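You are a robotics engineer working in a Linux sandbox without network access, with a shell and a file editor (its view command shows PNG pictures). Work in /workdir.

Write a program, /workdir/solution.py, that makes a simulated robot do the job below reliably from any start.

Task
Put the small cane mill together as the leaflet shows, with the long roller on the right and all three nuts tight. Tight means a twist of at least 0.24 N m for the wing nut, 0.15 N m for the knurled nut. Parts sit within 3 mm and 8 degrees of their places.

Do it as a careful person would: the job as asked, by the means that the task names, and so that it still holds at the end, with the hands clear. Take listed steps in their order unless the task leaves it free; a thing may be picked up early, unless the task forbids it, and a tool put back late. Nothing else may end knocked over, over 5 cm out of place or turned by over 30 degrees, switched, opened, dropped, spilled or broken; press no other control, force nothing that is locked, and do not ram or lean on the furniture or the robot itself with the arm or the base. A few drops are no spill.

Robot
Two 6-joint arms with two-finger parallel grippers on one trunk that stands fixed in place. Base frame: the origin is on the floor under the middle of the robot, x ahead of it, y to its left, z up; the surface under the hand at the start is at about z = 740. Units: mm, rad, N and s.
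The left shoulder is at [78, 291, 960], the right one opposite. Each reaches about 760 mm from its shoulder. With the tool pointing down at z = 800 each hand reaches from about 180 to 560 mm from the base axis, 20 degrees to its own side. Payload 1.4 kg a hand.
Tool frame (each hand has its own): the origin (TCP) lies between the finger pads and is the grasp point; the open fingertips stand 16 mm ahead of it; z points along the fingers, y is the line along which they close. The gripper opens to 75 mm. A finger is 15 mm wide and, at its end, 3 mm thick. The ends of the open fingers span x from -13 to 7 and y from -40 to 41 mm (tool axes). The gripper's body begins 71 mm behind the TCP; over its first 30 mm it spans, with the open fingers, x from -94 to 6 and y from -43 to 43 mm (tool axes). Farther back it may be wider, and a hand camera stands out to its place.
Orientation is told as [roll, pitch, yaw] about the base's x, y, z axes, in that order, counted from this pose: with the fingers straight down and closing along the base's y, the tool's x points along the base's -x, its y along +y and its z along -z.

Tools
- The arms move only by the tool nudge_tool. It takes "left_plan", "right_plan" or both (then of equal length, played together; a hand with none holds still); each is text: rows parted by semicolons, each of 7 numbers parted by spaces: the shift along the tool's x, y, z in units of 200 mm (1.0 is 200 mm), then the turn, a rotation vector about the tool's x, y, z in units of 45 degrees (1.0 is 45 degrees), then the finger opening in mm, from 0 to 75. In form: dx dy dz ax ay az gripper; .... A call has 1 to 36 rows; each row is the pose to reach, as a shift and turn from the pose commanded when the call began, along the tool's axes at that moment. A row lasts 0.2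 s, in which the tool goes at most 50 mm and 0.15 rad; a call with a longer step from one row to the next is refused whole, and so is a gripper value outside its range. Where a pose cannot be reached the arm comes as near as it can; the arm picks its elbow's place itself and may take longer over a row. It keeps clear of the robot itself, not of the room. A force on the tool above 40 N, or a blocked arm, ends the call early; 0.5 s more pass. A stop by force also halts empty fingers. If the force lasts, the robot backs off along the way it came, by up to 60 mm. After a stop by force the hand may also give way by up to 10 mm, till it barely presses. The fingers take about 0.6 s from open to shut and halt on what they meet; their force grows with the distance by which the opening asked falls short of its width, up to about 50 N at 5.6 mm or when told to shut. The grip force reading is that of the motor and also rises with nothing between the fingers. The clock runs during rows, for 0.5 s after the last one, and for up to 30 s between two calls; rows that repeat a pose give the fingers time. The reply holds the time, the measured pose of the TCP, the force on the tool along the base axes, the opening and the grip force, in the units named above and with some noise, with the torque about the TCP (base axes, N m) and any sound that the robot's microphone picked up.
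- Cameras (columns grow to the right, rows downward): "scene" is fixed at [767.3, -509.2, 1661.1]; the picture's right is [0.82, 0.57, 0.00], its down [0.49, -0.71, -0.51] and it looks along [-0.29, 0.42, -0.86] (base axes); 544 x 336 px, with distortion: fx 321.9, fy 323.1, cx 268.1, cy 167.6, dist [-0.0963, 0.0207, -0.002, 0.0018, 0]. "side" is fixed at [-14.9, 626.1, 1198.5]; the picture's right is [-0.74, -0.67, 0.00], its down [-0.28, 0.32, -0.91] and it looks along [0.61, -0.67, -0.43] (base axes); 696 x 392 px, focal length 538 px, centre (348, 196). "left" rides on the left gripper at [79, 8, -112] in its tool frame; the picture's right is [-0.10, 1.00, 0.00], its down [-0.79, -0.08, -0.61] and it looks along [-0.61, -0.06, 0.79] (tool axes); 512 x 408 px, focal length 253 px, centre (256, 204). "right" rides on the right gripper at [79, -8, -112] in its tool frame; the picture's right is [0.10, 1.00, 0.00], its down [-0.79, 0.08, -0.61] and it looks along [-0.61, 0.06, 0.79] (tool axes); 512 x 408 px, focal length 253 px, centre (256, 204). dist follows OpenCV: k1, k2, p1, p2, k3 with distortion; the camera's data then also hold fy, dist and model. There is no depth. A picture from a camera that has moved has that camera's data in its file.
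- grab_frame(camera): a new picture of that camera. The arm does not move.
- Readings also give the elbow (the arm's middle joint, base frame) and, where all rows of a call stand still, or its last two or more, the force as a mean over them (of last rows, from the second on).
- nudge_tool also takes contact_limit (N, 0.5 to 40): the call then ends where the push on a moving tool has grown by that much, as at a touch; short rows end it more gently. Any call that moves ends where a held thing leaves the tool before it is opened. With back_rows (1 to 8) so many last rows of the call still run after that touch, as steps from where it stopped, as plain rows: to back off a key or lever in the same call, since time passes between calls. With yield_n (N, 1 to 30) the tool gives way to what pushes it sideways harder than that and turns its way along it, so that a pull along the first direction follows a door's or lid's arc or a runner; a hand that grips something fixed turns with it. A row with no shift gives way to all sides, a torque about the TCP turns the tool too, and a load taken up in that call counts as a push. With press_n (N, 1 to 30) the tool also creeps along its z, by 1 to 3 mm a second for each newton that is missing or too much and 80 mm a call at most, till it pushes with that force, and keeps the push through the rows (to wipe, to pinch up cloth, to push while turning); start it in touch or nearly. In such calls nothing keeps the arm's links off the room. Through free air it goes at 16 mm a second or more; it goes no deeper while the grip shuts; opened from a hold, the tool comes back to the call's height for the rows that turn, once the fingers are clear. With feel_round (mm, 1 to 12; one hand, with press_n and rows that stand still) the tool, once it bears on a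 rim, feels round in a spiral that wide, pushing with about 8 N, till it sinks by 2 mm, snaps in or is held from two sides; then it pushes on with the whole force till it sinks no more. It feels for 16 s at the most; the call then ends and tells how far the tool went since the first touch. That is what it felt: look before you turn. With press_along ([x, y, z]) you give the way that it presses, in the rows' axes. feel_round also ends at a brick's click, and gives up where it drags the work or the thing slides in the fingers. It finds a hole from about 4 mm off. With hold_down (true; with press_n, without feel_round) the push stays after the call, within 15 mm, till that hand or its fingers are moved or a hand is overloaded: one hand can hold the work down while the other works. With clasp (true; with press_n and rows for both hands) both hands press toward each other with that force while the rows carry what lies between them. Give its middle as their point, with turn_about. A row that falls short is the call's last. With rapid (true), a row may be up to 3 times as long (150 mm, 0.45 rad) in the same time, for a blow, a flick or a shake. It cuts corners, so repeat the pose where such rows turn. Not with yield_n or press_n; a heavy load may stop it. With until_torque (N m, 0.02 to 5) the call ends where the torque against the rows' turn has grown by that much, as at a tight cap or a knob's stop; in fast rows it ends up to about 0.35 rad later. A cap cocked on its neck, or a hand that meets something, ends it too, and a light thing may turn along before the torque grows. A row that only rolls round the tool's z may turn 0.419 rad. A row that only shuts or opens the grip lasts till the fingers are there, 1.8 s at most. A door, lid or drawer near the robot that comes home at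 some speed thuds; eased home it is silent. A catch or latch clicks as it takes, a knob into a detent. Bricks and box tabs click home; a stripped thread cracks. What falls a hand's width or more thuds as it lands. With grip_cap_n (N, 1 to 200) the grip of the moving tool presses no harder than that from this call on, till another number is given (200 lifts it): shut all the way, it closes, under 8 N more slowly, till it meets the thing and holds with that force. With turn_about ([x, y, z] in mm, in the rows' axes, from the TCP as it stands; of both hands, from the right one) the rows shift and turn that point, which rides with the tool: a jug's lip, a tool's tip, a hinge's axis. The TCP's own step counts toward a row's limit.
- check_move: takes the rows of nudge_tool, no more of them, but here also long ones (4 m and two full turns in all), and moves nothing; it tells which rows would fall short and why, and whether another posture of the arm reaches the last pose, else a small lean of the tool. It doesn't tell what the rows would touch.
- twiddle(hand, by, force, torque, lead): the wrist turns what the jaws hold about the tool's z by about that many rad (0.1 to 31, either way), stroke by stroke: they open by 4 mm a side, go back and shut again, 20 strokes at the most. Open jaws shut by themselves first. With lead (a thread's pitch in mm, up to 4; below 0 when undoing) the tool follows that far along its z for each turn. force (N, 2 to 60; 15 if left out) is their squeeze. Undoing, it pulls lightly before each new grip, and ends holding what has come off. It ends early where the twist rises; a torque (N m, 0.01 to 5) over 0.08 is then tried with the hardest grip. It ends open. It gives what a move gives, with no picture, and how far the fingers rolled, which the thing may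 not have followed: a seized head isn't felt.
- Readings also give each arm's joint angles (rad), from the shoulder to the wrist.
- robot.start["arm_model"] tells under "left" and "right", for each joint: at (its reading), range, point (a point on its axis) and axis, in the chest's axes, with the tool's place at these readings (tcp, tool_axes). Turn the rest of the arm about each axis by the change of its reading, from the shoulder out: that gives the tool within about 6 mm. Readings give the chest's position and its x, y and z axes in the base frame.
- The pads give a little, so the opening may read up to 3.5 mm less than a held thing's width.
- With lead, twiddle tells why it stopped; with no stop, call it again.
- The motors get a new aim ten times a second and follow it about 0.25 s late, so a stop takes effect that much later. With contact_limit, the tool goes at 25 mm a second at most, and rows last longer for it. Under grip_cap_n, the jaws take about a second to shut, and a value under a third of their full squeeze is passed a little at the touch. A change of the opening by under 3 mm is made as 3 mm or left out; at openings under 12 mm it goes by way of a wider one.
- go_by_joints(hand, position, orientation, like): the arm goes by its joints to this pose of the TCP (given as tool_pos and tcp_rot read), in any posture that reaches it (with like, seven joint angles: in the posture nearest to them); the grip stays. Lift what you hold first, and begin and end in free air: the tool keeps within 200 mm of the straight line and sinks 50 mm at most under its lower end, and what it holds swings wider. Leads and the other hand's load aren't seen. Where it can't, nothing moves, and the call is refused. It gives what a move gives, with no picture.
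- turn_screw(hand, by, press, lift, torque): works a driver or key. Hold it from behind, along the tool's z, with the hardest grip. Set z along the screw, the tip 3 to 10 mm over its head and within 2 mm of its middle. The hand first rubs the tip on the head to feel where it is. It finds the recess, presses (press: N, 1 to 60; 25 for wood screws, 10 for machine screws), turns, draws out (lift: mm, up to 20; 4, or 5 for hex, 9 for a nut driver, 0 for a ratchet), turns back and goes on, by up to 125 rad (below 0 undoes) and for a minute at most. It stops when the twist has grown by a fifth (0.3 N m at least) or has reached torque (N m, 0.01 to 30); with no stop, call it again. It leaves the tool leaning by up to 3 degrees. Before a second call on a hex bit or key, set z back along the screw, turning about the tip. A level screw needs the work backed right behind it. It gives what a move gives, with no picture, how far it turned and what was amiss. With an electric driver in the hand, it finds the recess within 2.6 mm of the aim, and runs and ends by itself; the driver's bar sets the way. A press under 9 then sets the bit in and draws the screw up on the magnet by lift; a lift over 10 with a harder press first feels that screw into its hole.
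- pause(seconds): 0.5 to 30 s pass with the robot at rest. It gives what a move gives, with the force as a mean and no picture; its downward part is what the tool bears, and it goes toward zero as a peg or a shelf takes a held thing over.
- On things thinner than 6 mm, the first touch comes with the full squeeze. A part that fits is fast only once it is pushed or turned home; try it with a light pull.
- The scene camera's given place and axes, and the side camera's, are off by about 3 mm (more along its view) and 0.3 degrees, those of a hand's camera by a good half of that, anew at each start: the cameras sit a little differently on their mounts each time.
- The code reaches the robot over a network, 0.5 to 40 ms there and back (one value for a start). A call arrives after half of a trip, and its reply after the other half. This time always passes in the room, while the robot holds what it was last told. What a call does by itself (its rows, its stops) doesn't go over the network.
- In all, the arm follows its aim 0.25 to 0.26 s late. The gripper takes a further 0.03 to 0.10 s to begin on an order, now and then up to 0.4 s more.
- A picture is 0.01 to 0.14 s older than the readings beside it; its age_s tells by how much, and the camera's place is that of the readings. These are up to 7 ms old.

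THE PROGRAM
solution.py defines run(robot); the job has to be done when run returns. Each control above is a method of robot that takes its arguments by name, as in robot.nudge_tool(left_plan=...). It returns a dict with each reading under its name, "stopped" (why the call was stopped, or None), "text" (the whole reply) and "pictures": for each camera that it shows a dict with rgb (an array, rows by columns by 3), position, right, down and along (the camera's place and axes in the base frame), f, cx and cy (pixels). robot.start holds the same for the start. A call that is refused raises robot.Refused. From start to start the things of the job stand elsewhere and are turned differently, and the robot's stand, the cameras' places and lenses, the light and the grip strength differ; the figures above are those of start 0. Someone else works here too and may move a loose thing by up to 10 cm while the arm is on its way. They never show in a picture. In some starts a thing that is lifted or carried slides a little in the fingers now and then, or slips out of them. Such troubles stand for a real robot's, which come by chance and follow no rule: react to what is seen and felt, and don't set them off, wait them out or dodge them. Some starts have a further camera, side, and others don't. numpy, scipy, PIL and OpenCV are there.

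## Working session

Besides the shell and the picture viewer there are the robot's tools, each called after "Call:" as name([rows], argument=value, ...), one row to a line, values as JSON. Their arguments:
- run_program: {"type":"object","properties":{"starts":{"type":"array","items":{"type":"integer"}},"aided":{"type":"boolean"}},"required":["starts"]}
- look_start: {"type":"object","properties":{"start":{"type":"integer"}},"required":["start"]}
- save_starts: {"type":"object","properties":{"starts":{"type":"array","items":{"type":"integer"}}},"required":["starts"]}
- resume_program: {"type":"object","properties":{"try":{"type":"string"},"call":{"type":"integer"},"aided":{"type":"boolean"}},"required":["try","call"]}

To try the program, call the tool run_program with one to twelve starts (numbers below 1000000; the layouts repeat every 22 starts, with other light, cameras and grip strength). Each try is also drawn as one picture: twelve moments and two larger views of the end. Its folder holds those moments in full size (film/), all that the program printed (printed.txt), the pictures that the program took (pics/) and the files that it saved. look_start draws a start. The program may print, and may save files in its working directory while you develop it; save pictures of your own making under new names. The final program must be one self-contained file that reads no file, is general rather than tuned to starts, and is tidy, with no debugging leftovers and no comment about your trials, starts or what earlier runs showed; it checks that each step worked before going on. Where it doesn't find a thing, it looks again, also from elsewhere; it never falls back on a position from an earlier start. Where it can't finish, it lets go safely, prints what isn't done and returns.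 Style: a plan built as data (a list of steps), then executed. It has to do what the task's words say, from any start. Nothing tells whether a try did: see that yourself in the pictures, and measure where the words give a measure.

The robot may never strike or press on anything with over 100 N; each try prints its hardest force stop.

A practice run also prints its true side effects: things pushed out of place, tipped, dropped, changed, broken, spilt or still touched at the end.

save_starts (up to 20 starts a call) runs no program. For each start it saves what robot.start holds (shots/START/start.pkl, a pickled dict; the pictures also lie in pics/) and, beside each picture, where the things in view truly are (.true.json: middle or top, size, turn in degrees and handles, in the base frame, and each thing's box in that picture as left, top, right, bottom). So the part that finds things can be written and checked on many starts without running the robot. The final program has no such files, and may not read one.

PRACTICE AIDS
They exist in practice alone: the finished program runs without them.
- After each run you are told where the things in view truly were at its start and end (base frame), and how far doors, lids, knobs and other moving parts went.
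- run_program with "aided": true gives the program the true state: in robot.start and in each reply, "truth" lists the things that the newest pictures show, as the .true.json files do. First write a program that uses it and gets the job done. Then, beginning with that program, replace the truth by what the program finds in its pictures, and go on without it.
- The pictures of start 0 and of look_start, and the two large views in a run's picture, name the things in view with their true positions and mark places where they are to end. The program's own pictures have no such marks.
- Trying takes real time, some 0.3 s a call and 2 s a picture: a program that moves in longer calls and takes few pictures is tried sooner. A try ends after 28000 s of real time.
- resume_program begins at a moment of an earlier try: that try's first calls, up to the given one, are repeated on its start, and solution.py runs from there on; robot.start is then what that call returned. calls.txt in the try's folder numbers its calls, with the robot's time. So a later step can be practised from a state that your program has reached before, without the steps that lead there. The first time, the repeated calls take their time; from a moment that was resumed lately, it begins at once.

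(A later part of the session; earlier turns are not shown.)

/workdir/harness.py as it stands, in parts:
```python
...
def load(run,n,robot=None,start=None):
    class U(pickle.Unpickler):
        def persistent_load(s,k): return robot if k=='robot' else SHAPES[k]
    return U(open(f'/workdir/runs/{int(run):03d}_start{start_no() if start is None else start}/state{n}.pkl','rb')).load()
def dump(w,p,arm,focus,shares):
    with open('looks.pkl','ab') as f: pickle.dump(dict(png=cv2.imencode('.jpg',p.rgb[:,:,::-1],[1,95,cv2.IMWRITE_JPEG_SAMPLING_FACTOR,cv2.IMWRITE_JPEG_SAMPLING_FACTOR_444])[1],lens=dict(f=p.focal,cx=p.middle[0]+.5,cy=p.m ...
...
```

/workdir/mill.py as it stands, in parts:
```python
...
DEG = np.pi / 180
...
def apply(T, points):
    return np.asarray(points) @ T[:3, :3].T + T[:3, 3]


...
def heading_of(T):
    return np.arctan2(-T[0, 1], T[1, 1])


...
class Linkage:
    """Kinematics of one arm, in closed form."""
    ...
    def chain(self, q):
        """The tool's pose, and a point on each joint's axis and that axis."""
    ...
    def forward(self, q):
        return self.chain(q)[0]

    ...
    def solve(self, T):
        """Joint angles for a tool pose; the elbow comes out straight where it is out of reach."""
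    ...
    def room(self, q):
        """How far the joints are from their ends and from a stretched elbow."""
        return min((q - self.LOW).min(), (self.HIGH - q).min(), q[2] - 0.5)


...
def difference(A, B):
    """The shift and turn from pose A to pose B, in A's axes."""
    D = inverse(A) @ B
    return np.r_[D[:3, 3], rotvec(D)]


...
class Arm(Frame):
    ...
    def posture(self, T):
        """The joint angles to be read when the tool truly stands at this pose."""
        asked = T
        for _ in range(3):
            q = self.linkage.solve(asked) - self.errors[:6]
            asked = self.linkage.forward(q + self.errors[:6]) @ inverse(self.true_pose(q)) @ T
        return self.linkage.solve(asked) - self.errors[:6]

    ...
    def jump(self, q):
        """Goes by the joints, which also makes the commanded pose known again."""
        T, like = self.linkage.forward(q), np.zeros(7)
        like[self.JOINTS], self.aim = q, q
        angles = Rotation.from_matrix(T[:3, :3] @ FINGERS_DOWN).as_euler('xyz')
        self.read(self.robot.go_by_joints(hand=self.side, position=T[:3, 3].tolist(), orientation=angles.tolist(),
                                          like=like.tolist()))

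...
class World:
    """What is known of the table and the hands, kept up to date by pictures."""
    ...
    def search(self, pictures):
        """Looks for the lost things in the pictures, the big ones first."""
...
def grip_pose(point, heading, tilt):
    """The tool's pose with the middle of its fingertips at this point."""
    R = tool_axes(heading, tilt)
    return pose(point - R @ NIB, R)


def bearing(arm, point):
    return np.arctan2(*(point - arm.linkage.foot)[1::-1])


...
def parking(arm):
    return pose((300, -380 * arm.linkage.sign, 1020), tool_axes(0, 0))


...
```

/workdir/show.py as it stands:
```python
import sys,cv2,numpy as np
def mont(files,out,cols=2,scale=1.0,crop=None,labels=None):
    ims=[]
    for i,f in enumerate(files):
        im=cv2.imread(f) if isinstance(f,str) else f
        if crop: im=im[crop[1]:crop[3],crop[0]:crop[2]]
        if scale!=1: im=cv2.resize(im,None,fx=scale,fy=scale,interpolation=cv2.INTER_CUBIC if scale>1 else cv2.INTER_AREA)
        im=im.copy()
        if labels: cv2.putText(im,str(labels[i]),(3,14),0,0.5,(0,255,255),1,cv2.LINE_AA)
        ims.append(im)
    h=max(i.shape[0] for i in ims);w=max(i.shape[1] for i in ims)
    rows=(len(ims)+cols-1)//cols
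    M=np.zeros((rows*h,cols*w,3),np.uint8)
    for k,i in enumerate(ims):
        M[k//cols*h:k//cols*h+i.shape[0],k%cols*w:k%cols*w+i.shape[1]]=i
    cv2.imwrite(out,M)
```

```bash
cd /workdir && pkill -f mon.txt; grep -h "STOPPED\|REFUSED\|TROUBLE" runs/029_start*/log.txt | sed -e 's/^#[0-9]* [0-9]*s //' | cut -c1-220 | sort | uniq -c | sort -rn | head -50; grep -h " key " runs/029_start*/log.txt | grep -v "stops so far" | sed -e 's/^#[0-9]* [0-9]*s //' | cut -c1-200 | sort | uniq -c | sort -rn | head -20
```

```text
     15 TROUBLE the fingers missed the wing nut @ shut < tighten
     11 STOPPED stopped in row 12 (left hand): the arm was blocked (hand on something outside); the commanded pose is now the measured one
      5 TROUBLE no free way for the right arm @ travel < set_down < recover
      4 TROUBLE the right arm was stopped: out of reach @ move < follow < travel < inspect < fetch < fit_part
      4 STOPPED stopped in row 14 (left hand): the arm was blocked (hand on something outside); the commanded pose is now the measured one
      3 TROUBLE the short roller is nowhere to be seen @ find < fetch < fit_part
      2 TROUBLE the right arm was stopped: out of reach @ move < follow < travel < park < inspect < fetch < fit_part
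      2 TROUBLE the bush does not go in @ run < fit_part
      2 TROUBLE no free way for the right arm @ travel < watch < approach < run < fit_part
      2 STOPPED stopped in row 4 (left hand): the held thing left the tool; the commanded pose is now the measured one
      2 STOPPED stopped in row 16 (right hand): the torque grew by the amount asked; the commanded pose is now the measured one
      1 TROUBLE the short roller does not show in its seat @ fit_part
      1 TROUBLE the right arm was stopped: stopped in row 2 (right hand): the held thing left the tool; the commanded pose is now the measured one @ move < set_grip < shut < tighten
      1 TROUBLE the right arm was stopped: stopped in row 11 (right hand): the held thing left the tool; the commanded pose is now the measured one @ move < follow < glide < lift < take < fetch < fit_part
      1 TROUBLE the right arm was stopped: out of reach @ move < follow < travel < grasp < take < fetch < fit_part
      1 TROUBLE the right arm was stopped: out of reach @ move < follow < glide < lift < recover
      1 TROUBLE the right arm was stopped: out of reach @ move < ease < approach < run < fit_part
      1 TROUBLE the plate does not go in @ run < fit_part
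      1 TROUBLE the left arm was stopped: stopped in row 13 (left hand): the held thing left the tool; the commanded pose is now the measured one @ move < follow < glide < lift < take < fetch < fit_part
      1 TROUBLE the left arm was stopped: out of reach @ move < follow < travel < watch < approach < run < fit_part
      1 TROUBLE the gear is not where it was @ confirm < grasp < take < fetch < fit_part
      1 TROUBLE the fingers missed the knurled nut @ shut < turn_crank
      1 TROUBLE the bush is not where it was @ confirm < inspect < fetch < fit_part
      1 TROUBLE no free way for the left arm @ travel < park < clear_hands
      1 STOPPED stopped in row 5 (left hand): the held thing left the tool; the commanded pose is now the measured one
      1 STOPPED stopped in row 4 (right hand): the torque grew by the amount asked; the commanded pose is now the measured one
      1 STOPPED stopped in row 2 (right hand): the held thing left the tool; the commanded pose is now the measured one
      1 STOPPED stopped in row 16 (left hand): the torque grew by the amount asked; the commanded pose is now the measured one
      1 STOPPED stopped in row 15 (right hand): the torque grew by the amount asked; the commanded pose is now the measured one
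      1 STOPPED stopped in row 15 (left hand): the torque grew by the amount asked; the commanded pose is now the measured one
      1 STOPPED stopped in row 14 (right hand): the torque grew by the amount asked; the commanded pose is now the measured one
      1 STOPPED stopped in row 13 (left hand): the held thing left the tool; the commanded pose is now the measured one
      1 STOPPED stopped in row 12 (left hand): the torque grew by the amount asked; the commanded pose is now the measured one
      1 STOPPED stopped in row 11 (right hand): the held thing left the tool; the commanded pose is now the measured one
      1 STOPPED stopped in row 10 (right hand): the torque grew by the amount asked; the commanded pose is now the measured one
      1 STOPPED stopped in row 10 (left hand): the held thing left the tool; the commanded pose is now the measured one
     11 key stopped in row 12 (left hand) the arm was blocked (hand on something outside); the commanded pose is now the measured one
      4 key stopped in row 14 (left hand) the arm was blocked (hand on something outside); the commanded pose is now the measured one
      2 key stopped in row 4 (left hand) the held thing left the tool; the commanded pose is now the measured one
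      2 key stopped in row 16 (right hand) the torque grew by the amount asked; the commanded pose is now the measured one
      2 key right hand out of reach, approached as far as the arm can row 3 (row 3: the arm would meet the robot's body; short by 17.0 mm and 0.0 rad)
      1 key stopped in row 5 (left hand) the held thing left the tool; the commanded pose is now the measured one
      1 key stopped in row 4 (right hand) the torque grew by the amount asked; the commanded pose is now the measured one
      1 key stopped in row 2 (right hand) the held thing left the tool; the commanded pose is now the measured one
      1 key stopped in row 16 (left hand) the torque grew by the amount asked; the commanded pose is now the measured one
      1 key stopped in row 15 (right hand) the torque grew by the amount asked; the commanded pose is now the measured one
      1 key stopped in row 15 (left hand) the torque grew by the amount asked; the commanded pose is now the measured one
      1 key stopped in row 14 (right hand) the torque grew by the amount asked; the commanded pose is now the measured one
      1 key stopped in row 13 (left hand) the held thing left the tool; the commanded pose is now the measured one
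      1 key stopped in row 12 (left hand) the torque grew by the amount asked; the commanded pose is now the measured one
      1 key stopped in row 11 (right hand) the held thing left the tool; the commanded pose is now the measured one
      1 key stopped in row 10 (right hand) the torque grew by the amount asked; the commanded pose is now the measured one
      1 key stopped in row 10 (left hand) the held thing left the tool; the commanded pose is now the measured one
      1 key right hand out of reach, approached as far as the arm can row 9 (row 9: joint 4 at its end (1 is at the shoulder); short by 5.0 mm and 0.0 rad)
      1 key right hand out of reach, approached as far as the arm can row 3 (row 3: the arm would meet the robot's body; short by 16.0 mm and 0.0 rad)
      1 key right hand out of reach, approached as far as the arm can row 25 (row 25: the arm would meet the robot's body; short by 3.0 mm and 0.0 rad)
```

```bash
cd /workdir && cat dev.py build.py; cat start0/pics/000_scene.json | head -c 600; python3 -c "
import pickle
s=pickle.load(open('shots/0/start.pkl','rb'))
print(s.keys()); print(s['arm_model'])"
```

```text
import os; os.environ['OPENBLAS_NUM_THREADS']='1'
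import sys,pickle,time,copy; sys.path.insert(0,'/workdir')
import mill
from mill import *
from show import mont
np.set_printoptions(precision=2,suppress=True,linewidth=220)
NAMES={'brass bush':'bush','short roller':'short roller','long roller':'long roller','mill gear':'gear','bridge plate':'plate','mill crank':'crank','drain strainer':'strainer','wing nut':'wing nut','knurled nut':'knurled nut','bridge rest':'rest','drilled block':'block'}
def true_pose(t):
    k=NAMES.get(t['name']); T=flat_pose(*t['centre'][:2],t['foot_top_z'][0],t['yaw']*DEG)
    return k,(T@pose([-52,0,0]) if k=='crank' else T)
def overlay(w,pic,scale=2,things=None,box=None):
    im=cv2.resize((255*(pic.rgb[:,:,::-1]/255.)**.6).astype(np.uint8),None,fx=scale,fy=scale,interpolation=cv2.INTER_CUBIC)
    for t in things or w.things+pic.camera.parent.fingers:
        f=w.fitter(pic,t.shape,t); f.MOST=900; P=f.visible(t.pose)[0]
        for p in (pic.project(apply(t.pose,P))[0]+.5)*scale-.5: cv2.circle(im,(int(p[0]*16),int(p[1]*16)),int(min(16,5*scale)),(255,0,255),-1,cv2.LINE_AA,4)
    im=np.ascontiguousarray(im[::-1,::-1])
    return im if box is None else im[int(box[1]*scale):int(box[3]*scale),int(box[0]*scale):int(box[2]*scale)]
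class Fake:
    def __init__(s,start): s.start=start
def replay(w,e):
    a=getattr(w,e['side']); a.q,a.aim,a.opening=e['q'],e['aim'],e['opening']
    for f,s in zip(a.fingers,(-.5,.5)): f.local=pose((0,s*a.opening,0))
    a.catch_up(); return a,Picture(e['pic'],a.camera)
def truth_of(k):
    import json,glob
    return [true_pose(t) for t in json.load(open(f'/workdir/shots/{k%22}/pics/000_scene.true.json'))['things'] if t['name'] in NAMES]
def looks(run):
    import glob
    d=glob.glob(f'/workdir/runs/{int(run):03d}_*')[0]; L={}
    with open(d+'/looks.pkl','rb') as f:
        while True:
            try: e=pickle.load(f); L[e['n']]=e
            except EOFError: return L
class Cam: pass
def pic_of(e):
    c=Cam(); c.pose=e['cam']; return Picture(dict(rgb=cv2.imdecode(e['png'],1)[:,:,::-1],**e['lens']),c)
def screens(e,T): return [(SHAPES[a],b) for a,b in e['things']+e['hands'] if abs(b-T).max()>1e-6]
def draw(p,items,scr,s=4,centre=None,b=40,col=(255,0,255)):
    im=cv2.resize((255*(p.rgb[:,:,::-1]/255.)**.6).astype(np.uint8),None,fx=s,fy=s,interpolation=cv2.INTER_CUBIC)
    for k,T in items:
        f=Fitter(p,SHAPES[k],[x for x in scr if abs(x[1]-T).max()>1e-6]); f.MOST=700 if k=='mill' else 260
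        for x in (p.project(apply(T,f.visible(T)[0]))[0]+.5)*s-.5: cv2.circle(im,(int(x[0]*16),int(x[1]*16)),16,col,-1,cv2.LINE_AA,4)
    if centre is not None:
        u=np.clip(p.project(centre)[0],b,p.size-b); im=im[int((u[1]-b)*s):int((u[1]+b)*s),int((u[0]-b)*s):int((u[0]+b)*s)]
    return np.ascontiguousarray(im[::-1,::-1])
import glob
open('/workdir/mill.py','w').write(''.join(open(f).read() for f in sorted(glob.glob('/workdir/src/*.py'))).rstrip()+'\n')
{"position": [767.3, -509.2, 1661.1], "right": [0.8219, 0.5696, 0.0], "down": [0.4904, -0.7075, -0.5089], "along": [-0.2899, 0.4183, -0.8608], "f": 321.9, "cx": 268.1, "cy": 167.6, "fy": 323.1, "dist": [-0.0963, 0.0207, -0.002, 0.0018, 0], "model": "radial", "age_s": 0.073}dict_keys(['stopped', 'text', 'clock', 'left_tool_pos', 'left_tcp_rot', 'left_force', 'left_moment', 'left_opening', 'left_finger_force', 'left_joint angles', 'left_elbow', 'right_tool_pos', 'right_tcp_rot', 'right_force', 'right_moment', 'right_opening', 'right_finger_force', 'right_joint angles', 'right_elbow', 'chest position', 'chest axes', 'pictures', 'arm_model'])
{'left': {'at': [0.44942, 0.12305, 0.0, 1.53467, 1.47498, 1.56451, 0.44122], 'range': [[-2.58309, 3.01942], [-1.53589, 2.05949], [0.0, 0.0], [0.03491, 3.05433], [-1.53589, 1.53589], [0.03491, 3.10669], [-2.05949, 2.05949]], 'point': [[60.0, 300.0, -40.9], [78.0, 291.3, 0.0], [78.0, 291.3, 0.0], [107.2, 277.2, 262.0], [331.7, 168.9, 300.5], [367.9, 151.5, 226.9], [332.5, 168.3, 191.2]], 'axis': [[0.0, 0.0, -1.0], [0.4345, 0.9007, 0.0], [0.0, 0.0, 0.0], [0.4345, 0.9007, 0.0], [0.4345, 0.9007, 0.0], [0.9006, -0.4345, 0.0089], [-0.0053, 0.0096, 0.9999]], 'slides': [False, False, False, False, False, False, False], 'tcp': [289.2, 167.4, 60.0], 'tool_axes': [[-1.0, 0.0082, -0.0054], [0.0082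, 0.9999, -0.0095], [0.0053, -0.0096, -0.9999]]}, 'right': {'at': [-0.50108, 0.11292, 0.0, 1.56783, 1.47061, 1.59104, -0.48538], 'range': [[-2.58309, 3.01942], [-1.53589, 2.05949], [0.0, 0.0], [0.03491, 3.05433], [-1.53589, 1.53589], [0.03491, 3.10669], [-2.05949, 2.05949]], 'point': [[60.0, -300.0, -40.9], [77.6, -309.6, 0.0], [77.6, -309.6, 0.0], [103.7, -323.9, 262.3], [323.0, -444.0, 295.1], [357.0, -462.7, 220.7], [321.7, -444.2, 185.8]], 'axis': [[0.0, 0.0, 1.0], [0.4803, 0.8771, 0.0], [0.0, 0.0, 0.0], [0.4803, 0.8771, 0.0], [0.4803, 0.8771, 0.0], [-0.877, 0.4803, 0.0098], [-0.0183, -0.0131, -0.9997]], 'slides': [False, False, False, False, False, False, False], 'tcp': [275.3, -445.2, 55.6], 'tool_axes': [[-0.9997, 0.0157, 0.0181], [0.0154, 0.9998, -0.0134], [-0.0183, -0.0131, -0.9997]]}}
```

```bash
cd /workdir && cat > solution.py <<'EOF'
import sys; sys.path.insert(0,'/workdir')
from dev import *
def rows(a,Ts):
    S=a.linkage.forward(a.aim)
    return ';'.join(' '.join('%.6f'%v for v in np.r_[difference(S,T)/np.repeat([200,np.pi/4],3),75]) for T in Ts)
def run(robot):
    w=World(robot,[]); a=w.right
    for arm in w.arms: arm.jump(arm.posture(parking(arm)))
    for P in ([(337,61,745,0,40)],[(337,61,745,0,10)],[(337,61,745,0,40),(450,-100,800,0,20),(300,0,800,0,60)],[(300,330,1000,60,0)]):
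        t=time.time()
        r=robot.check_move(right_plan=rows(a,[grip_pose(np.array(p[:3],float),p[3]*DEG,p[4]*DEG) for p in P]))
        print('%.2f'%(time.time()-t),{k:v for k,v in r.items() if k!='text'})
EOF
```

```text
(no output)
```

Call:
run_program(starts=[0])

```text
start 0: the program ran to its end; ended at 2 s after 6 calls; force stops 0; side effects: none; picture: runs/035_start0/film.png
truly, at the start (base frame, mm): brass bush middle [416.0, 31.0, 750.0], turned -126.0 degrees; short roller middle [654.0, 249.0, 799.0], turned -104.0 degrees; mill gear middle [620.0, -220.0, 749.0], turned -90.0 degrees; brass bush middle [558.0, 138.0, 750.0], turned -115.0 degrees; long roller middle [637.0, 179.0, 811.0], turned -104.0 degrees; mill gear middle [619.0, -304.0, 749.0], turned -97.0 degrees; bridge plate middle [439.0, 191.0, 757.0], turned -51.0 degrees; mill crank middle [553.0, -306.0, 770.0], turned -95.0 degrees; drain strainer middle [549.0, 247.0, 755.0], turned -99.0 degrees; wing nut middle [401.0, -101.0, 750.0], turned -23.0 degrees; wing nut middle [412.0, -284.0, 750.0], turned 30.0 degrees; knurled nut middle [344.0, -231.0, 747.0], turned -108.0 degrees; bridge rest middle [439.0, 191.0, 746.0], turned -51.0 degrees; drilled block middle [646.0, 214.0, 751.0], turned -104.0 degrees
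truly, at the end (base frame, mm): brass bush middle [416.0, 31.0, 750.0], turned -126.0 degrees; short roller middle [654.0, 249.0, 799.0], turned -104.0 degrees; mill gear middle [620.0, -220.0, 749.0], turned -90.0 degrees; brass bush middle [558.0, 138.0, 750.0], turned -115.0 degrees; long roller middle [637.0, 179.0, 811.0], turned -104.0 degrees; mill gear middle [619.0, -304.0, 749.0], turned -97.0 degrees; bridge plate middle [439.0, 191.0, 757.0], turned -51.0 degrees; mill crank middle [553.0, -306.0, 770.0], turned -95.0 degrees; drain strainer middle [549.0, 247.0, 755.0], turned -99.0 degrees; wing nut middle [401.0, -101.0, 750.0], turned -23.0 degrees; wing nut middle [412.0, -284.0, 750.0], turned 30.0 degrees; knurled nut middle [344.0, -231.0, 747.0], turned -108.0 degrees; bridge rest middle [439.0, 191.0, 746.0], turned -51.0 degrees
0.07 {'stopped': None, 'every row is in reach': '', 'pictures': {}}
0.06 {'stopped': None, 'every row is in reach': '', 'pictures': {}}
0.12 {'stopped': None, 'right hand would fall short': "row 3 (row 3: the arm would meet the robot's body; short by 44.0 mm and 0.157 rad; no clear posture reaches the last pose from here)", 'pictures': {}}
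0.11 {'stopped': None, 'right hand would fall short': 'row 1 (row 1: joint 4 at its end (1 is at the shoulder); short by 414.0 mm and 0.611 rad; no clear posture reaches the last pose from here)', 'pictures': {}}
```

```bash
cd /workdir && grep -n "out of reach" runs/029_start*/log.txt | grep key | cut -c1-260; grep -n -B12 -m1 "out of reach" runs/029_start0/log.txt | cut -c1-200
```

```text
runs/029_start0/log.txt:360:#238 406s key right hand out of reach, approached as far as the arm can row 25 (row 25: the arm would meet the robot's body; short by 3.0 mm and 0.0 rad)
runs/029_start0/log.txt:370:#243 413s key right hand out of reach, approached as far as the arm can row 1 (row 1: the arm would meet the robot's body; short by 6.0 mm and 0.0 rad)
runs/029_start0/log.txt:380:#248 421s key right hand out of reach, approached as far as the arm can row 3 (row 3: the arm would meet the robot's body; short by 16.0 mm and 0.0 rad)
runs/029_start0/log.txt:390:#253 429s key right hand out of reach, approached as far as the arm can row 3 (row 3: the arm would meet the robot's body; short by 17.0 mm and 0.0 rad)
runs/029_start0/log.txt:400:#258 436s key right hand out of reach, approached as far as the arm can row 3 (row 3: the arm would meet the robot's body; short by 17.0 mm and 0.0 rad)
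runs/029_start1/log.txt:132:#94 157s key right hand out of reach, approached as far as the arm can row 18 (row 18: joint 4 at its end (1 is at the shoulder); short by 4.0 mm and 0.017 rad)
runs/029_start1/log.txt:204:#134 223s key right hand out of reach, approached as far as the arm can row 20 (row 20: joint 4 at its end (1 is at the shoulder); short by 3.0 mm and 0.017 rad)
runs/029_start3/log.txt:761:#456 747s key right hand out of reach, approached as far as the arm can row 2 (row 2: the arm can't take that pose from this posture; short by 12.0 mm and 0.035 rad)
runs/029_start6/log.txt:149:#117 212s key left hand out of reach, approached as far as the arm can row 20 (row 20: the arm would meet the other arm; short by 4.0 mm and 0.0 rad)
runs/029_start6/log.txt:160:#130 232s key right hand out of reach, approached as far as the arm can row 9 (row 9: joint 4 at its end (1 is at the shoulder); short by 5.0 mm and 0.0 rad)
348-#232 390s key stops so far 1
349-#232 390s dip l 8.3 moved [-2.1 -0.  -2.7] F [-3.1  3.8  1.2] open 31.7
350-#233 391s key stops so far 1
351-#234 392s key stops so far 1
352-#234 392s set_grip l 49.7 moved [-0.1 -0.2 -0. ] F [ 0.6 -1.3 -0.5] open 49.8
353-#235 395s key stops so far 1
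354-#235 395s glide l  moved [-0.4  0.8 26.2] F [ 0.5 -0.7 -0.9] open 49.8
355-#235 395s lift l 27.6 moved [-0.4  0.8 26.2] F [ 0.5 -0.7 -0.9] open 49.8
356-#236 395s look l plate uns OK 0.94/260 mill 0.59 [-195.1  110.    -0.5] lean 0.1 yaw -180 | err [-4.1  1.4  0.1] tilt 0 yaw 0.0
357-#236 395s TAKE plate right cost 3.5 at [337.  61. 740.] head -0 tilt 40 goal [531. -51. 859.]
358-#237 400s key stops so far 1
359-#237 400s travel l [ 300.  380. 1020.] miss [ 1.  0. -1.] cpu 0.3 sim 6
360:#238 406s key right hand out of reach, approached as far as the arm can row 25 (row 25: the arm would meet the robot's body; short by 3.0 mm and 0.0 rad)
```

```bash
cd /workdir && cat > solution.py <<'EOF'
import sys; sys.path.insert(0,'/workdir')
from dev import *
def rows(a,Ts):
    S=a.linkage.forward(a.aim)
    return ';'.join(' '.join('%.6f'%v for v in np.r_[difference(S,T)/np.repeat([200,np.pi/4],3),75]) for T in Ts)
def probe(robot,a,q):
    Ts=[a.linkage.forward(x) for x in np.linspace(a.aim,q,25)[1:]]
    r=robot.check_move(**{a.side+'_plan':rows(a,Ts)})
    return {k:v for k,v in r.items() if k not in('text','pictures','stopped')}
def run(robot):
    w=World(robot,[]); a=w.right; g=np.random.default_rng(0); out=[]
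    for arm in w.arms: arm.jump(arm.posture(parking(arm)))
    t=time.time()
    while len(out)<700:
        p=np.array([g.uniform(220,430),g.uniform(-200,250),g.uniform(745,1080)])
        T=grip_pose(p,bearing(a,p)+g.uniform(-90,90)*DEG,g.uniform(-10,70)*DEG); q=a.linkage.solve(T)
        if a.linkage.room(q)<0.05 : continue
        c=a.linkage.chain(q)[1][4]
        if np.hypot(*c[:2])>290: continue
        out.append(('body',w.left.aim,a.aim,q,probe(robot,a,q)))
    print(time.time()-t)
    for p,h,ti in (((535,-100,960),-40,30),((500,-120,900),-10,40),((450,-50,900),-70,20),((540,-60,1000),-60,45),((420,0,950),0,10)):
        b=w.left; b.jump(b.linkage.solve(grip_pose(np.array(p,float),h*DEG,ti*DEG))); n=len(out)
        while len(out)<n+200:
            P=p+g.uniform(-1,1,3)*[130,130,90]+[0,-40,0]
            T=grip_pose(P,bearing(a,P)+g.uniform(-80,80)*DEG,g.uniform(0,60)*DEG); q=a.linkage.solve(T)
            if a.linkage.room(q)<0.05: continue
            out.append(('arm',b.aim,a.aim,q,probe(robot,a,q)))
    print(time.time()-t)
    pickle.dump(out,open('/workdir/probe.pkl','wb'))
EOF
```

```text
(no output)
```

Call:
run_program(starts=[0])

```text
start 0: the program crashed; ended at 19 s after 1507 calls; force stops 0; side effects: none; picture: runs/036_start0/film.png
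truly, at the start (base frame, mm): brass bush middle [416.0, 31.0, 750.0], turned -126.0 degrees; short roller middle [654.0, 249.0, 799.0], turned -104.0 degrees; mill gear middle [620.0, -220.0, 749.0], turned -90.0 degrees; brass bush middle [558.0, 138.0, 750.0], turned -115.0 degrees; long roller middle [637.0, 179.0, 811.0], turned -104.0 degrees; mill gear middle [619.0, -304.0, 749.0], turned -97.0 degrees; bridge plate middle [439.0, 191.0, 757.0], turned -51.0 degrees; mill crank middle [553.0, -306.0, 770.0], turned -95.0 degrees; drain strainer middle [549.0, 247.0, 755.0], turned -99.0 degrees; wing nut middle [401.0, -101.0, 750.0], turned -23.0 degrees; wing nut middle [412.0, -284.0, 750.0], turned 30.0 degrees; knurled nut middle [344.0, -231.0, 747.0], turned -108.0 degrees; bridge rest middle [439.0, 191.0, 746.0], turned -51.0 degrees; drilled block middle [646.0, 214.0, 751.0], turned -104.0 degrees
truly, at the end (base frame, mm): brass bush middle [416.0, 31.0, 750.0], turned -126.0 degrees; short roller middle [654.0, 249.0, 799.0], turned -104.0 degrees; mill gear middle [620.0, -220.0, 749.0], turned -90.0 degrees; brass bush middle [558.0, 138.0, 750.0], turned -115.0 degrees; long roller middle [637.0, 179.0, 811.0], turned -104.0 degrees; mill gear middle [619.0, -304.0, 749.0], turned -97.0 degrees; bridge plate middle [439.0, 191.0, 757.0], turned -51.0 degrees; mill crank middle [553.0, -306.0, 770.0], turned -95.0 degrees; drain strainer middle [549.0, 247.0, 755.0], turned -99.0 degrees; wing nut middle [401.0, -101.0, 750.0], turned -23.0 degrees; wing nut middle [412.0, -284.0, 750.0], turned 30.0 degrees; knurled nut middle [344.0, -231.0, 747.0], turned -108.0 degrees; cane mill leaflet middle [823.0, -170.0, 873.0], turned -77.0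 degrees; bridge rest middle [439.0, 191.0, 746.0], turned -51.0 degrees; drilled block middle [646.0, 214.0, 751.0], turned -104.0 degrees
59.183286905288696
Traceback (most recent call last):
  File "solution.py", line 23, in run
    b=w.left; b.jump(b.linkage.solve(grip_pose(np.array(p,float),h*DEG,ti*DEG))); n=len(out)
              ~~~~~~^^^^^^^^^^^^^^^^^^^^^^^^^^^^^^^^^^^^^^^^^^^^^^^^^^^^^^^^^^^^
  File "/workdir/mill.py", line 878, in jump
    self.read(self.robot.go_by_joints(hand=self.side, position=T[:3, 3].tolist(), orientation=angles.tolist(),
              ~~~~~~~~~~~~~~~~~~~~~~~^^^^^^^^^^^^^^^^^^^^^^^^^^^^^^^^^^^^^^^^^^^^^^^^^^^^^^^^^^^^^^^^^^^^^^^^^
Refused: it found no way there; nothing moved
```

```bash
cd /workdir && sed -i 's/((420,0,950),0,10))/((420,0,900),-10,25))/; s/b=w.left; b.jump/pickle.dump(out,open("\/workdir\/probe.pkl","wb")); b=w.left; b.jump/' solution.py && grep -n "420" solution.py
```

```text
22:    for p,h,ti in (((535,-100,960),-40,30),((500,-120,900),-10,40),((450,-50,900),-70,20),((540,-60,1000),-60,45),((420,0,900),-10,25)):
```

Call:
run_program(starts=[0])

```text
start 0: the program ran to its end; ended at 22 s after 1707 calls; force stops 0; side effects: none; picture: runs/037_start0/film.png
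truly, at the start (base frame, mm): brass bush middle [416.0, 31.0, 750.0], turned -126.0 degrees; short roller middle [654.0, 249.0, 799.0], turned -104.0 degrees; mill gear middle [620.0, -220.0, 749.0], turned -90.0 degrees; brass bush middle [558.0, 138.0, 750.0], turned -115.0 degrees; long roller middle [637.0, 179.0, 811.0], turned -104.0 degrees; mill gear middle [619.0, -304.0, 749.0], turned -97.0 degrees; bridge plate middle [439.0, 191.0, 757.0], turned -51.0 degrees; mill crank middle [553.0, -306.0, 770.0], turned -95.0 degrees; drain strainer middle [549.0, 247.0, 755.0], turned -99.0 degrees; wing nut middle [401.0, -101.0, 750.0], turned -23.0 degrees; wing nut middle [412.0, -284.0, 750.0], turned 30.0 degrees; knurled nut middle [344.0, -231.0, 747.0], turned -108.0 degrees; bridge rest middle [439.0, 191.0, 746.0], turned -51.0 degrees; drilled block middle [646.0, 214.0, 751.0], turned -104.0 degrees
truly, at the end (base frame, mm): brass bush middle [416.0, 31.0, 750.0], turned -126.0 degrees; short roller middle [654.0, 249.0, 799.0], turned -104.0 degrees; mill gear middle [620.0, -220.0, 749.0], turned -90.0 degrees; brass bush middle [558.0, 138.0, 750.0], turned -115.0 degrees; long roller middle [637.0, 179.0, 811.0], turned -104.0 degrees; mill gear middle [619.0, -304.0, 749.0], turned -97.0 degrees; bridge plate middle [439.0, 191.0, 757.0], turned -51.0 degrees; mill crank middle [553.0, -306.0, 770.0], turned -95.0 degrees; drain strainer middle [549.0, 247.0, 755.0], turned -99.0 degrees; wing nut middle [401.0, -101.0, 750.0], turned -23.0 degrees; wing nut middle [412.0, -284.0, 750.0], turned 30.0 degrees; knurled nut middle [344.0, -231.0, 747.0], turned -108.0 degrees; bridge rest middle [439.0, 191.0, 746.0], turned -51.0 degrees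; drilled block middle [646.0, 214.0, 751.0], turned -104.0 degrees; cane mill leaflet middle [823.0, -170.0, 873.0], turned -77.0 degrees
53.74115324020386
161.49716448783875
```

```bash
cd /workdir && cat > probe1.py <<'EOF'
from dev import *
import re,collections
D=pickle.load(open('probe.pkl','rb')); R=Linkage('right'); L=Linkage('left')
def why(r):
    s=' '.join(map(str,r.values()))
    return 'ok' if 'every row is in reach' in r else 'body' if 'body' in s else 'arm' if 'other arm' in s else s[:90]
print(collections.Counter((k,why(r)) for k,_,_,_,r in D).most_common(8))
for k,ql,q0,q,r in D[:12]: print(r)
EOF
python3 probe1.py
```

```text
[(('body', 'ok'), 593), (('arm', 'arm'), 525), (('arm', 'ok'), 475), (('body', 'body'), 106), (('body', 'arm'), 1)]
{'every row is in reach': ''}
{'right hand would fall short': "row 24 (row 24: the arm would meet the robot's body; short by 9.0 mm and 0.035 rad; no clear posture reaches the last pose from here; it does with the tool turned by [-0.175, 0.192, 0.035] rad about the base axes)"}
{'right hand would fall short': "row 23, 24 (row 23: the arm would meet the robot's body; short by 14.0 mm and 0.017 rad; no clear posture reaches the last pose from here; it does with the tool turned by [0.122, 0.401, 0.314] rad about the base axes)"}
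{'every row is in reach': ''}
{'every row is in reach': ''}
{'every row is in reach': ''}
{'every row is in reach': ''}
{'every row is in reach': ''}
{'every row is in reach': ''}
{'every row is in reach': ''}
{'every row is in reach': ''}
{'right hand would fall short': "row 22, 23, 24 (row 22: the arm would meet the robot's body; short by 32.0 mm and 0.07 rad; no clear posture reaches the last pose from here; it does with the tool turned by [-0.052, 0.262, 0.0] rad about the base axes)"}
```

View /workdir/runs/037_start0/film.png

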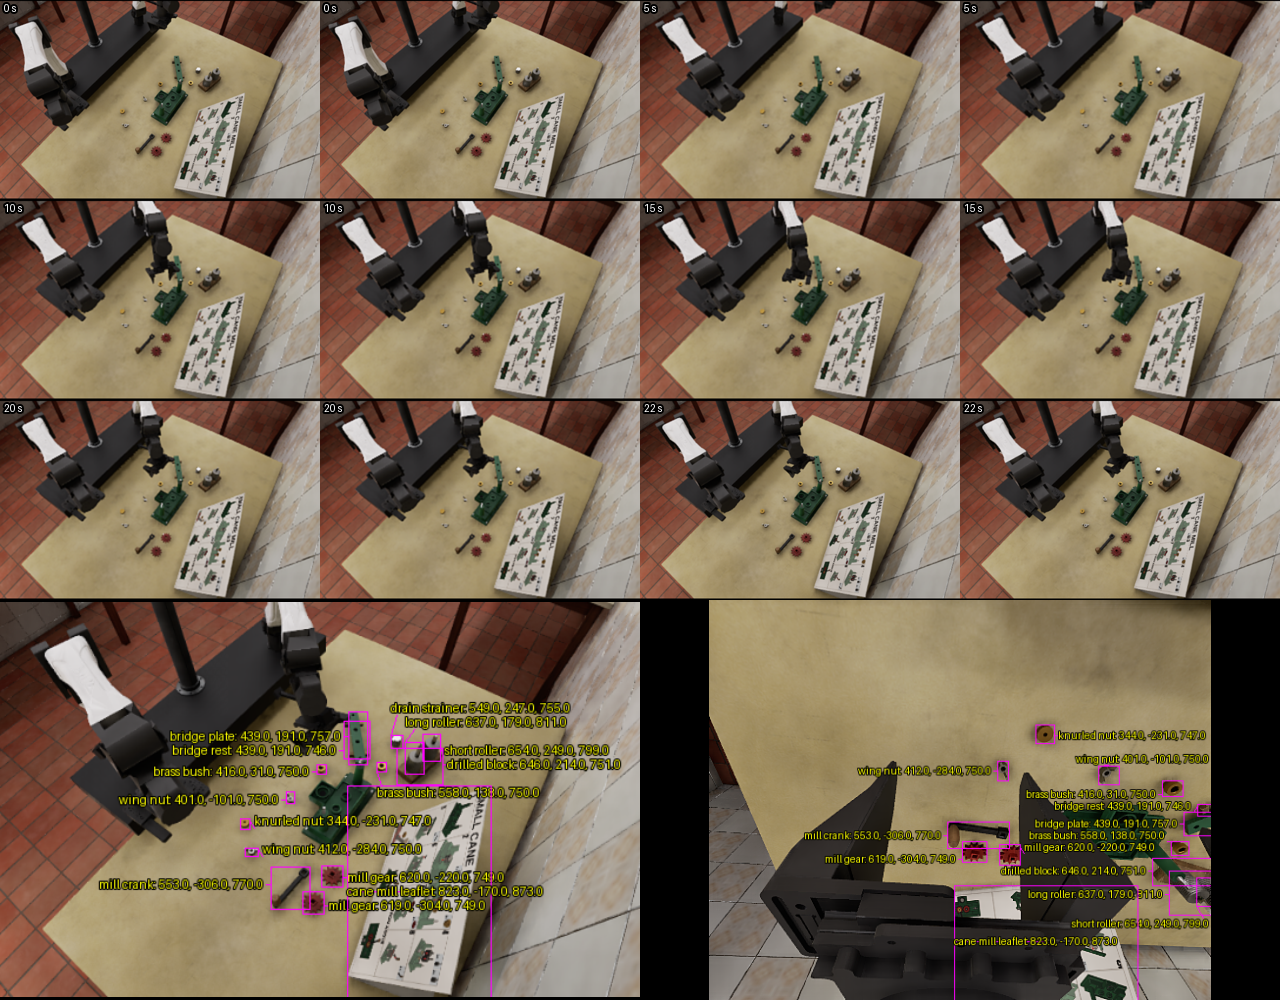

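```bash
cd /workdir && cat > probe1.py <<'EOF'
from dev import *
import re,collections
D=pickle.load(open('probe.pkl','rb')); R=Linkage('right'); L=Linkage('left')
def why(r):
    s=' '.join(map(str,r.values()))
    return 'ok' if 'every row is in reach' in r else 'body' if 'body' in s else 'arm' if 'other arm' in s else s[:90]
def first(r): return int(re.search(r'row (\d+)',' '.join(r.values())).group(1))
def samples(kind):
    out=[]
    for k,ql,q0,q,r in D:
        if k!=kind: continue
        Q=np.linspace(q0,q,25); y=why(r)
        if y=='ok': out.append((ql,q,0))
        elif y==kind:
            n=first(r); out+=[(ql,Q[n],1),(ql,Q[n-1],0)]
    return out
if __name__=='__main__':
    S=samples('body')
    for ql,q,y in S:
        if y:
            T,P,_=R.chain(q); print('cam',apply(T,[92,-8,-128]).round(0),'centre',P[4].round(0),'pitch',P[3].round(0),'tcp',T[:3,3].round(0),round(heading_of(T)/DEG),round(np.arccos(-T[2,2])/DEG))
EOF
python3 probe1.py | awk 'NR%3==0'
```

```text
cam [127.  59. 858.] centre [172.  87. 989.] pitch [ 163.   56. 1056.] tcp [282.  90. 857.] 8 54
cam [152. 105. 859.] centre [216. 114. 985.] pitch [ 209.   97. 1056.] tcp [308.  99. 841.] -5 48
cam [161. 106. 835.] centre [200. 119. 970.] pitch [ 187.   79. 1031.] tcp [316. 133. 845.] 7 58
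cam [157. 165. 805.] centre [174. 172. 945.] pitch [ 168.  147. 1014.] tcp [310. 161. 841.] -5 68
cam [162.  54. 843.] centre [188.  67. 982.] pitch [ 171.   19. 1035.] tcp [314.  91. 866.] 11 63
cam [ 139. -152.  860.] centre [ 153. -148. 1001.] pitch [ 132. -181. 1064.] tcp [ 286. -191.  902.] -18 70
cam [167. -70. 859.] centre [234.  20. 946.] pitch [ 221.   -4. 1014.] tcp [250.  36. 775.] 49 22
cam [338. -78. 917.] centre [236.  10. 960.] pitch [ 236.   10. 1034.] tcp [263. -16. 792.] 136 2
cam [130. 111. 871.] centre [247. 150. 941.] pitch [ 243.  140. 1014.] tcp [245. 150. 769.] 15 14
cam [152. 114. 815.] centre [184. 134. 951.] pitch [ 170.   85. 1004.] tcp [298. 174. 828.] 19 59
cam [144. 166. 867.] centre [257. 129. 944.] pitch [ 256.  128. 1018.] tcp [264. 126. 772.] -22 17
cam [ 158. -139.  793.] centre [211. -91. 915.] pitch [ 183. -131.  970.] tcp [282. -47. 765.] 34 44
cam [151.  48. 866.] centre [174.  98. 996.] pitch [ 158.   43. 1043.] tcp [231. 184. 859.] 57 52
cam [112. -64. 869.] centre [197. -42. 979.] pitch [ 185.  -65. 1048.] tcp [259. -39. 818.] 7 36
cam [  86. -211.  881.] centre [ 160. -194. 1001.] pitch [ 133. -224. 1063.] tcp [ 240. -194.  848.] 4 42
cam [ 162. -160.  843.] centre [ 215. -106.  963.] pitch [ 185. -144. 1019.] tcp [291. -75. 812.] 31 43
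cam [171.  58. 809.] centre [198. 102. 941.] pitch [180.  51. 992.] tcp [301. 147. 811.] 31 56
cam [ 163. -159.  800.] centre [ 227. -141.  925.] pitch [ 197. -169.  987.] tcp [ 319. -165.  782.] -5 48
cam [ 159. -255.  863.] centre [ 179. -219.  999.] pitch [ 128. -254. 1039.] tcp [ 254. -129.  873.] 50 58
cam [156. -32. 846.] centre [244. -31. 956.] pitch [ 232.  -49. 1027.] tcp [305. -45. 796.] -7 36
cam [156.   1. 865.] centre [201. -19. 997.] pitch [ 206.   -8. 1070.] tcp [292. -80. 864.] -34 54
cam [158.  76. 798.] centre [179.  99. 936.] pitch [162.  42. 978.] tcp [285. 167. 818.] 33 62
cam [105. -67. 863.] centre [169. -61. 989.] pitch [ 157.  -87. 1057.] tcp [261. -64. 844.] -2 47
cam [143.  36. 871.] centre [242.  13. 969.] pitch [ 242.   13. 1043.] tcp [276. -13. 803.] -22 29
cam [160. -95. 855.] centre [259. -83. 955.] pitch [ 246.  -97. 1026.] tcp [ 303. -106.  791.] -5 31
cam [160.  76. 863.] centre [262.  54. 959.] pitch [ 259.   49. 1033.] tcp [295.  37. 791.] -18 27
cam [129.  57. 861.] centre [197.  88. 981.] pitch [ 190.   69. 1052.] tcp [284.  75. 834.] 5 45
cam [145. 160. 818.] centre [191. 172. 952.] pitch [ 182.  141. 1019.] tcp [302. 180. 821.] 4 55
cam [ 241. -167.  905.] centre [216. -29. 923.] pitch [220. -21. 996.] tcp [224. -96. 765.] 97 8
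cam [138. -69. 751.] centre [165. -54. 889.] pitch [ 143. -105.  938.] tcp [287. -23. 772.] 14 62
cam [ 164. -111.  822.] centre [190. -35. 938.] pitch [169. -77. 995.] tcp [220.  31. 782.] 65 40
cam [161.  47. 857.] centre [212.  49. 990.] pitch [ 221.   70. 1060.] tcp [302. -24. 863.] -30 57
cam [155.  81. 857.] centre [214.  67. 985.] pitch [ 220.   80. 1058.] tcp [296.  12. 844.] -29 50
cam [161.  -9. 803.] centre [185.  19. 939.] pitch [165. -30. 991.] tcp [310.  39. 823.] 14 62
cam [141.  34. 866.] centre [182.  71. 996.] pitch [ 168.   27. 1054.] tcp [284. 102. 861.] 23 53
```

```bash
cd /workdir && cat > probe2.py <<'EOF'
from probe1 import *
from scipy.optimize import differential_evolution
S=samples('body'); y=np.array([s[2] for s in S])
def pts(q):
    T,P,_=R.chain(q)
    return np.array([apply(T,[92,0,-128]),apply(T,[-44,0,-80]),apply(T,[-100,0,-166]),P[4],P[3],T[:3,3]])
X=np.array([pts(s[1]) for s in S])
def dist(X,x0,z1): return np.hypot(np.maximum(X[...,0]-x0,0),np.maximum(X[...,2]-z1,0))
def f(p):
    d=(dist(X,p[0],p[1])-p[2:]).min(1)
    return np.logaddexp(0,np.where(y,d,-d)/2).sum()
r=differential_evolution(f,[(50,200),(820,1000)]+[(0,120)]*6,seed=0,maxiter=300,tol=1e-4); p=r.x; print(p.round(0),r.fun)
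d=(dist(X,p[0],p[1])-p[2:]); print(np.sort(d.min(1)[y==1])[-10:],np.sort(d.min(1)[y==0])[:10]); print(np.bincount(d.argmin(1)[y==1]))
EOF
python3 probe2.py
```

```text
[162. 867.   4.  63.  77.  23.  28.  57.] 185.699824574994
[ 2.75  3.1   3.16  5.32  6.52  9.3   9.73 40.59 59.76 92.06] [-9.04 -4.16 -4.16 -4.16 -4.16 -4.16 -4.16 -4.16 -2.82 -2.73]
[85  9  5  2  0  5]
```

```bash
cd /workdir && cat >> probe2.py <<'EOF'
for s,dd in zip(S,d.min(1)):
    if s[2] and dd>8: print(dd.round(0),s[1],pts(s[1]).round(0).tolist())
print('cam x of ok', np.sort(X[y==0][X[y==0][:,0,2]<900][:,0,0])[:20].round(0))
print('cam x of bad', np.sort(X[y==1][:,0,0])[-25:].round(0))
EOF
python3 probe2.py
cat > probe3.py <<'EOF'
from probe1 import *
from scipy.optimize import differential_evolution
S=samples('arm'); y=np.array([s[2] for s in S])
def pts(K,q):
    T,P,_=K.chain(q)
    return np.array([apply(T,[92,-8*K.sign,-128]),apply(T,[30,0,-128]),apply(T,[-44,0,-85]),apply(T,[-20,0,-35]),T[:3,3],apply(T,[-100,0,-166]),P[4],P[3],.75*P[3]+.25*P[2],.5*P[3]+.5*P[2]])
A=np.array([pts(L,s[0]) for s in S]); B=np.array([pts(R,s[1]) for s in S])
Dm=np.linalg.norm(A[:,:,None]-B[:,None],axis=3)
def dd(p): return (Dm-p[:,None]-p).reshape(len(S),-1)
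def f(p):
    d=dd(p).min(1); return np.logaddexp(0,np.clip(np.where(y,d,-d),-99,25)/3).sum()
r=differential_evolution(f,[(0,100)]*10,seed=0,maxiter=150,tol=1e-3); p=r.x; print(p.round(0),r.fun,len(S))
d=dd(p); print(np.sort(d.min(1)[y==1])[-30:].round(0),np.sort(d.min(1)[y==0])[:30].round(0)); print(np.bincount(d.argmin(1)[y==1],minlength=100).reshape(10,10))
EOF
python3 probe3.py
```

```text
[162. 867.   4.  63.  77.  23.  28.  57.] 185.699824574994
[ 2.75  3.1   3.16  5.32  6.52  9.3   9.73 40.59 59.76 92.06] [-9.04 -4.16 -4.16 -4.16 -4.16 -4.16 -4.16 -4.16 -2.82 -2.73]
[85  9  5  2  0  5]
41.0 [ 0.51 -0.54  2.54  0.64  1.71  0.2 ] [[111.0, -247.0, 973.0], [248.0, -209.0, 999.0], [253.0, -206.0, 1102.0], [206.0, -219.0, 1074.0], [175.0, -236.0, 1139.0], [250.0, -211.0, 908.0]]
9.0 [ 1.05  0.54  1.92  0.67  1.53 -1.31] [[332.0, -84.0, 917.0], [234.0, 12.0, 874.0], [196.0, 49.0, 962.0], [236.0, 10.0, 960.0], [236.0, 10.0, 1034.0], [263.0, -16.0, 792.0]]
60.0 [ 0.7  -0.64  2.62  0.52  2.04  0.28] [[112.0, -235.0, 950.0], [239.0, -201.0, 1008.0], [217.0, -186.0, 1108.0], [178.0, -200.0, 1070.0], [144.0, -229.0, 1129.0], [265.0, -212.0, 922.0]]
10.0 [ 0.81 -0.53  2.86  0.24  2.06  0.59] [[86.0, -203.0, 881.0], [218.0, -193.0, 937.0], [202.0, -191.0, 1038.0], [160.0, -194.0, 1001.0], [133.0, -224.0, 1063.0], [240.0, -194.0, 848.0]]
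92.0 [ 0.45 -0.88  2.59  0.56  1.76  0.02] [[122.0, -276.0, 977.0], [238.0, -233.0, 1051.0], [206.0, -231.0, 1148.0], [172.0, -246.0, 1106.0], [122.0, -270.0, 1154.0], [273.0, -233.0, 967.0]]
cam x of ok [ 61.  69.  69.  74.  74.  76.  83.  90.  90.  93.  96.  96.  96.  99. 110. 114. 117. 117. 119. 124.]
cam x of bad [163. 164. 164. 164. 165. 165. 166. 166. 167. 167. 167. 167. 168. 169. 200. 201. 212. 214. 233. 268. 287. 300. 313. 332. 335.]
[ 0. 14. 37. 23. 15. 13. 63. 76. 60.  5.] 1082.950918807147 1525
[34. 34. 34. 34. 34. 36. 36. 37. 37. 37. 37. 38. 39. 40. 41. 41. 42. 43. 43. 43. 45. 46. 48. 48. 53. 54. 54. 54. 56. 64.] [-24. -23. -21. -20. -20. -18. -17. -17. -16. -16. -15. -15. -14. -14. -14. -14. -14. -14. -13. -13. -13. -13. -13. -12. -12. -12. -12. -12. -12. -11.]
[[  0   0   0   0   0   0   1   0   0   0]
 [  0   0   0   0   0   0   0   0   0   0]
 [  0   1  23   2   1   0  22   1   0   0]
 [  0   0   8   0   0   0   0   0   0   0]
 [  0   0   0   1   0   0   0   0   0   0]
 [  0   0   0   0   0   0   3   5   0   0]
 [  1   2  44   0   0   2 147  80   4   0]
 [  0   0   0   0   0   2  87  83   5   0]
 [  0   0   0   0   0   0   0   0   0   0]
 [  0   0   0   0   0   0   0   0   0   0]]
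```

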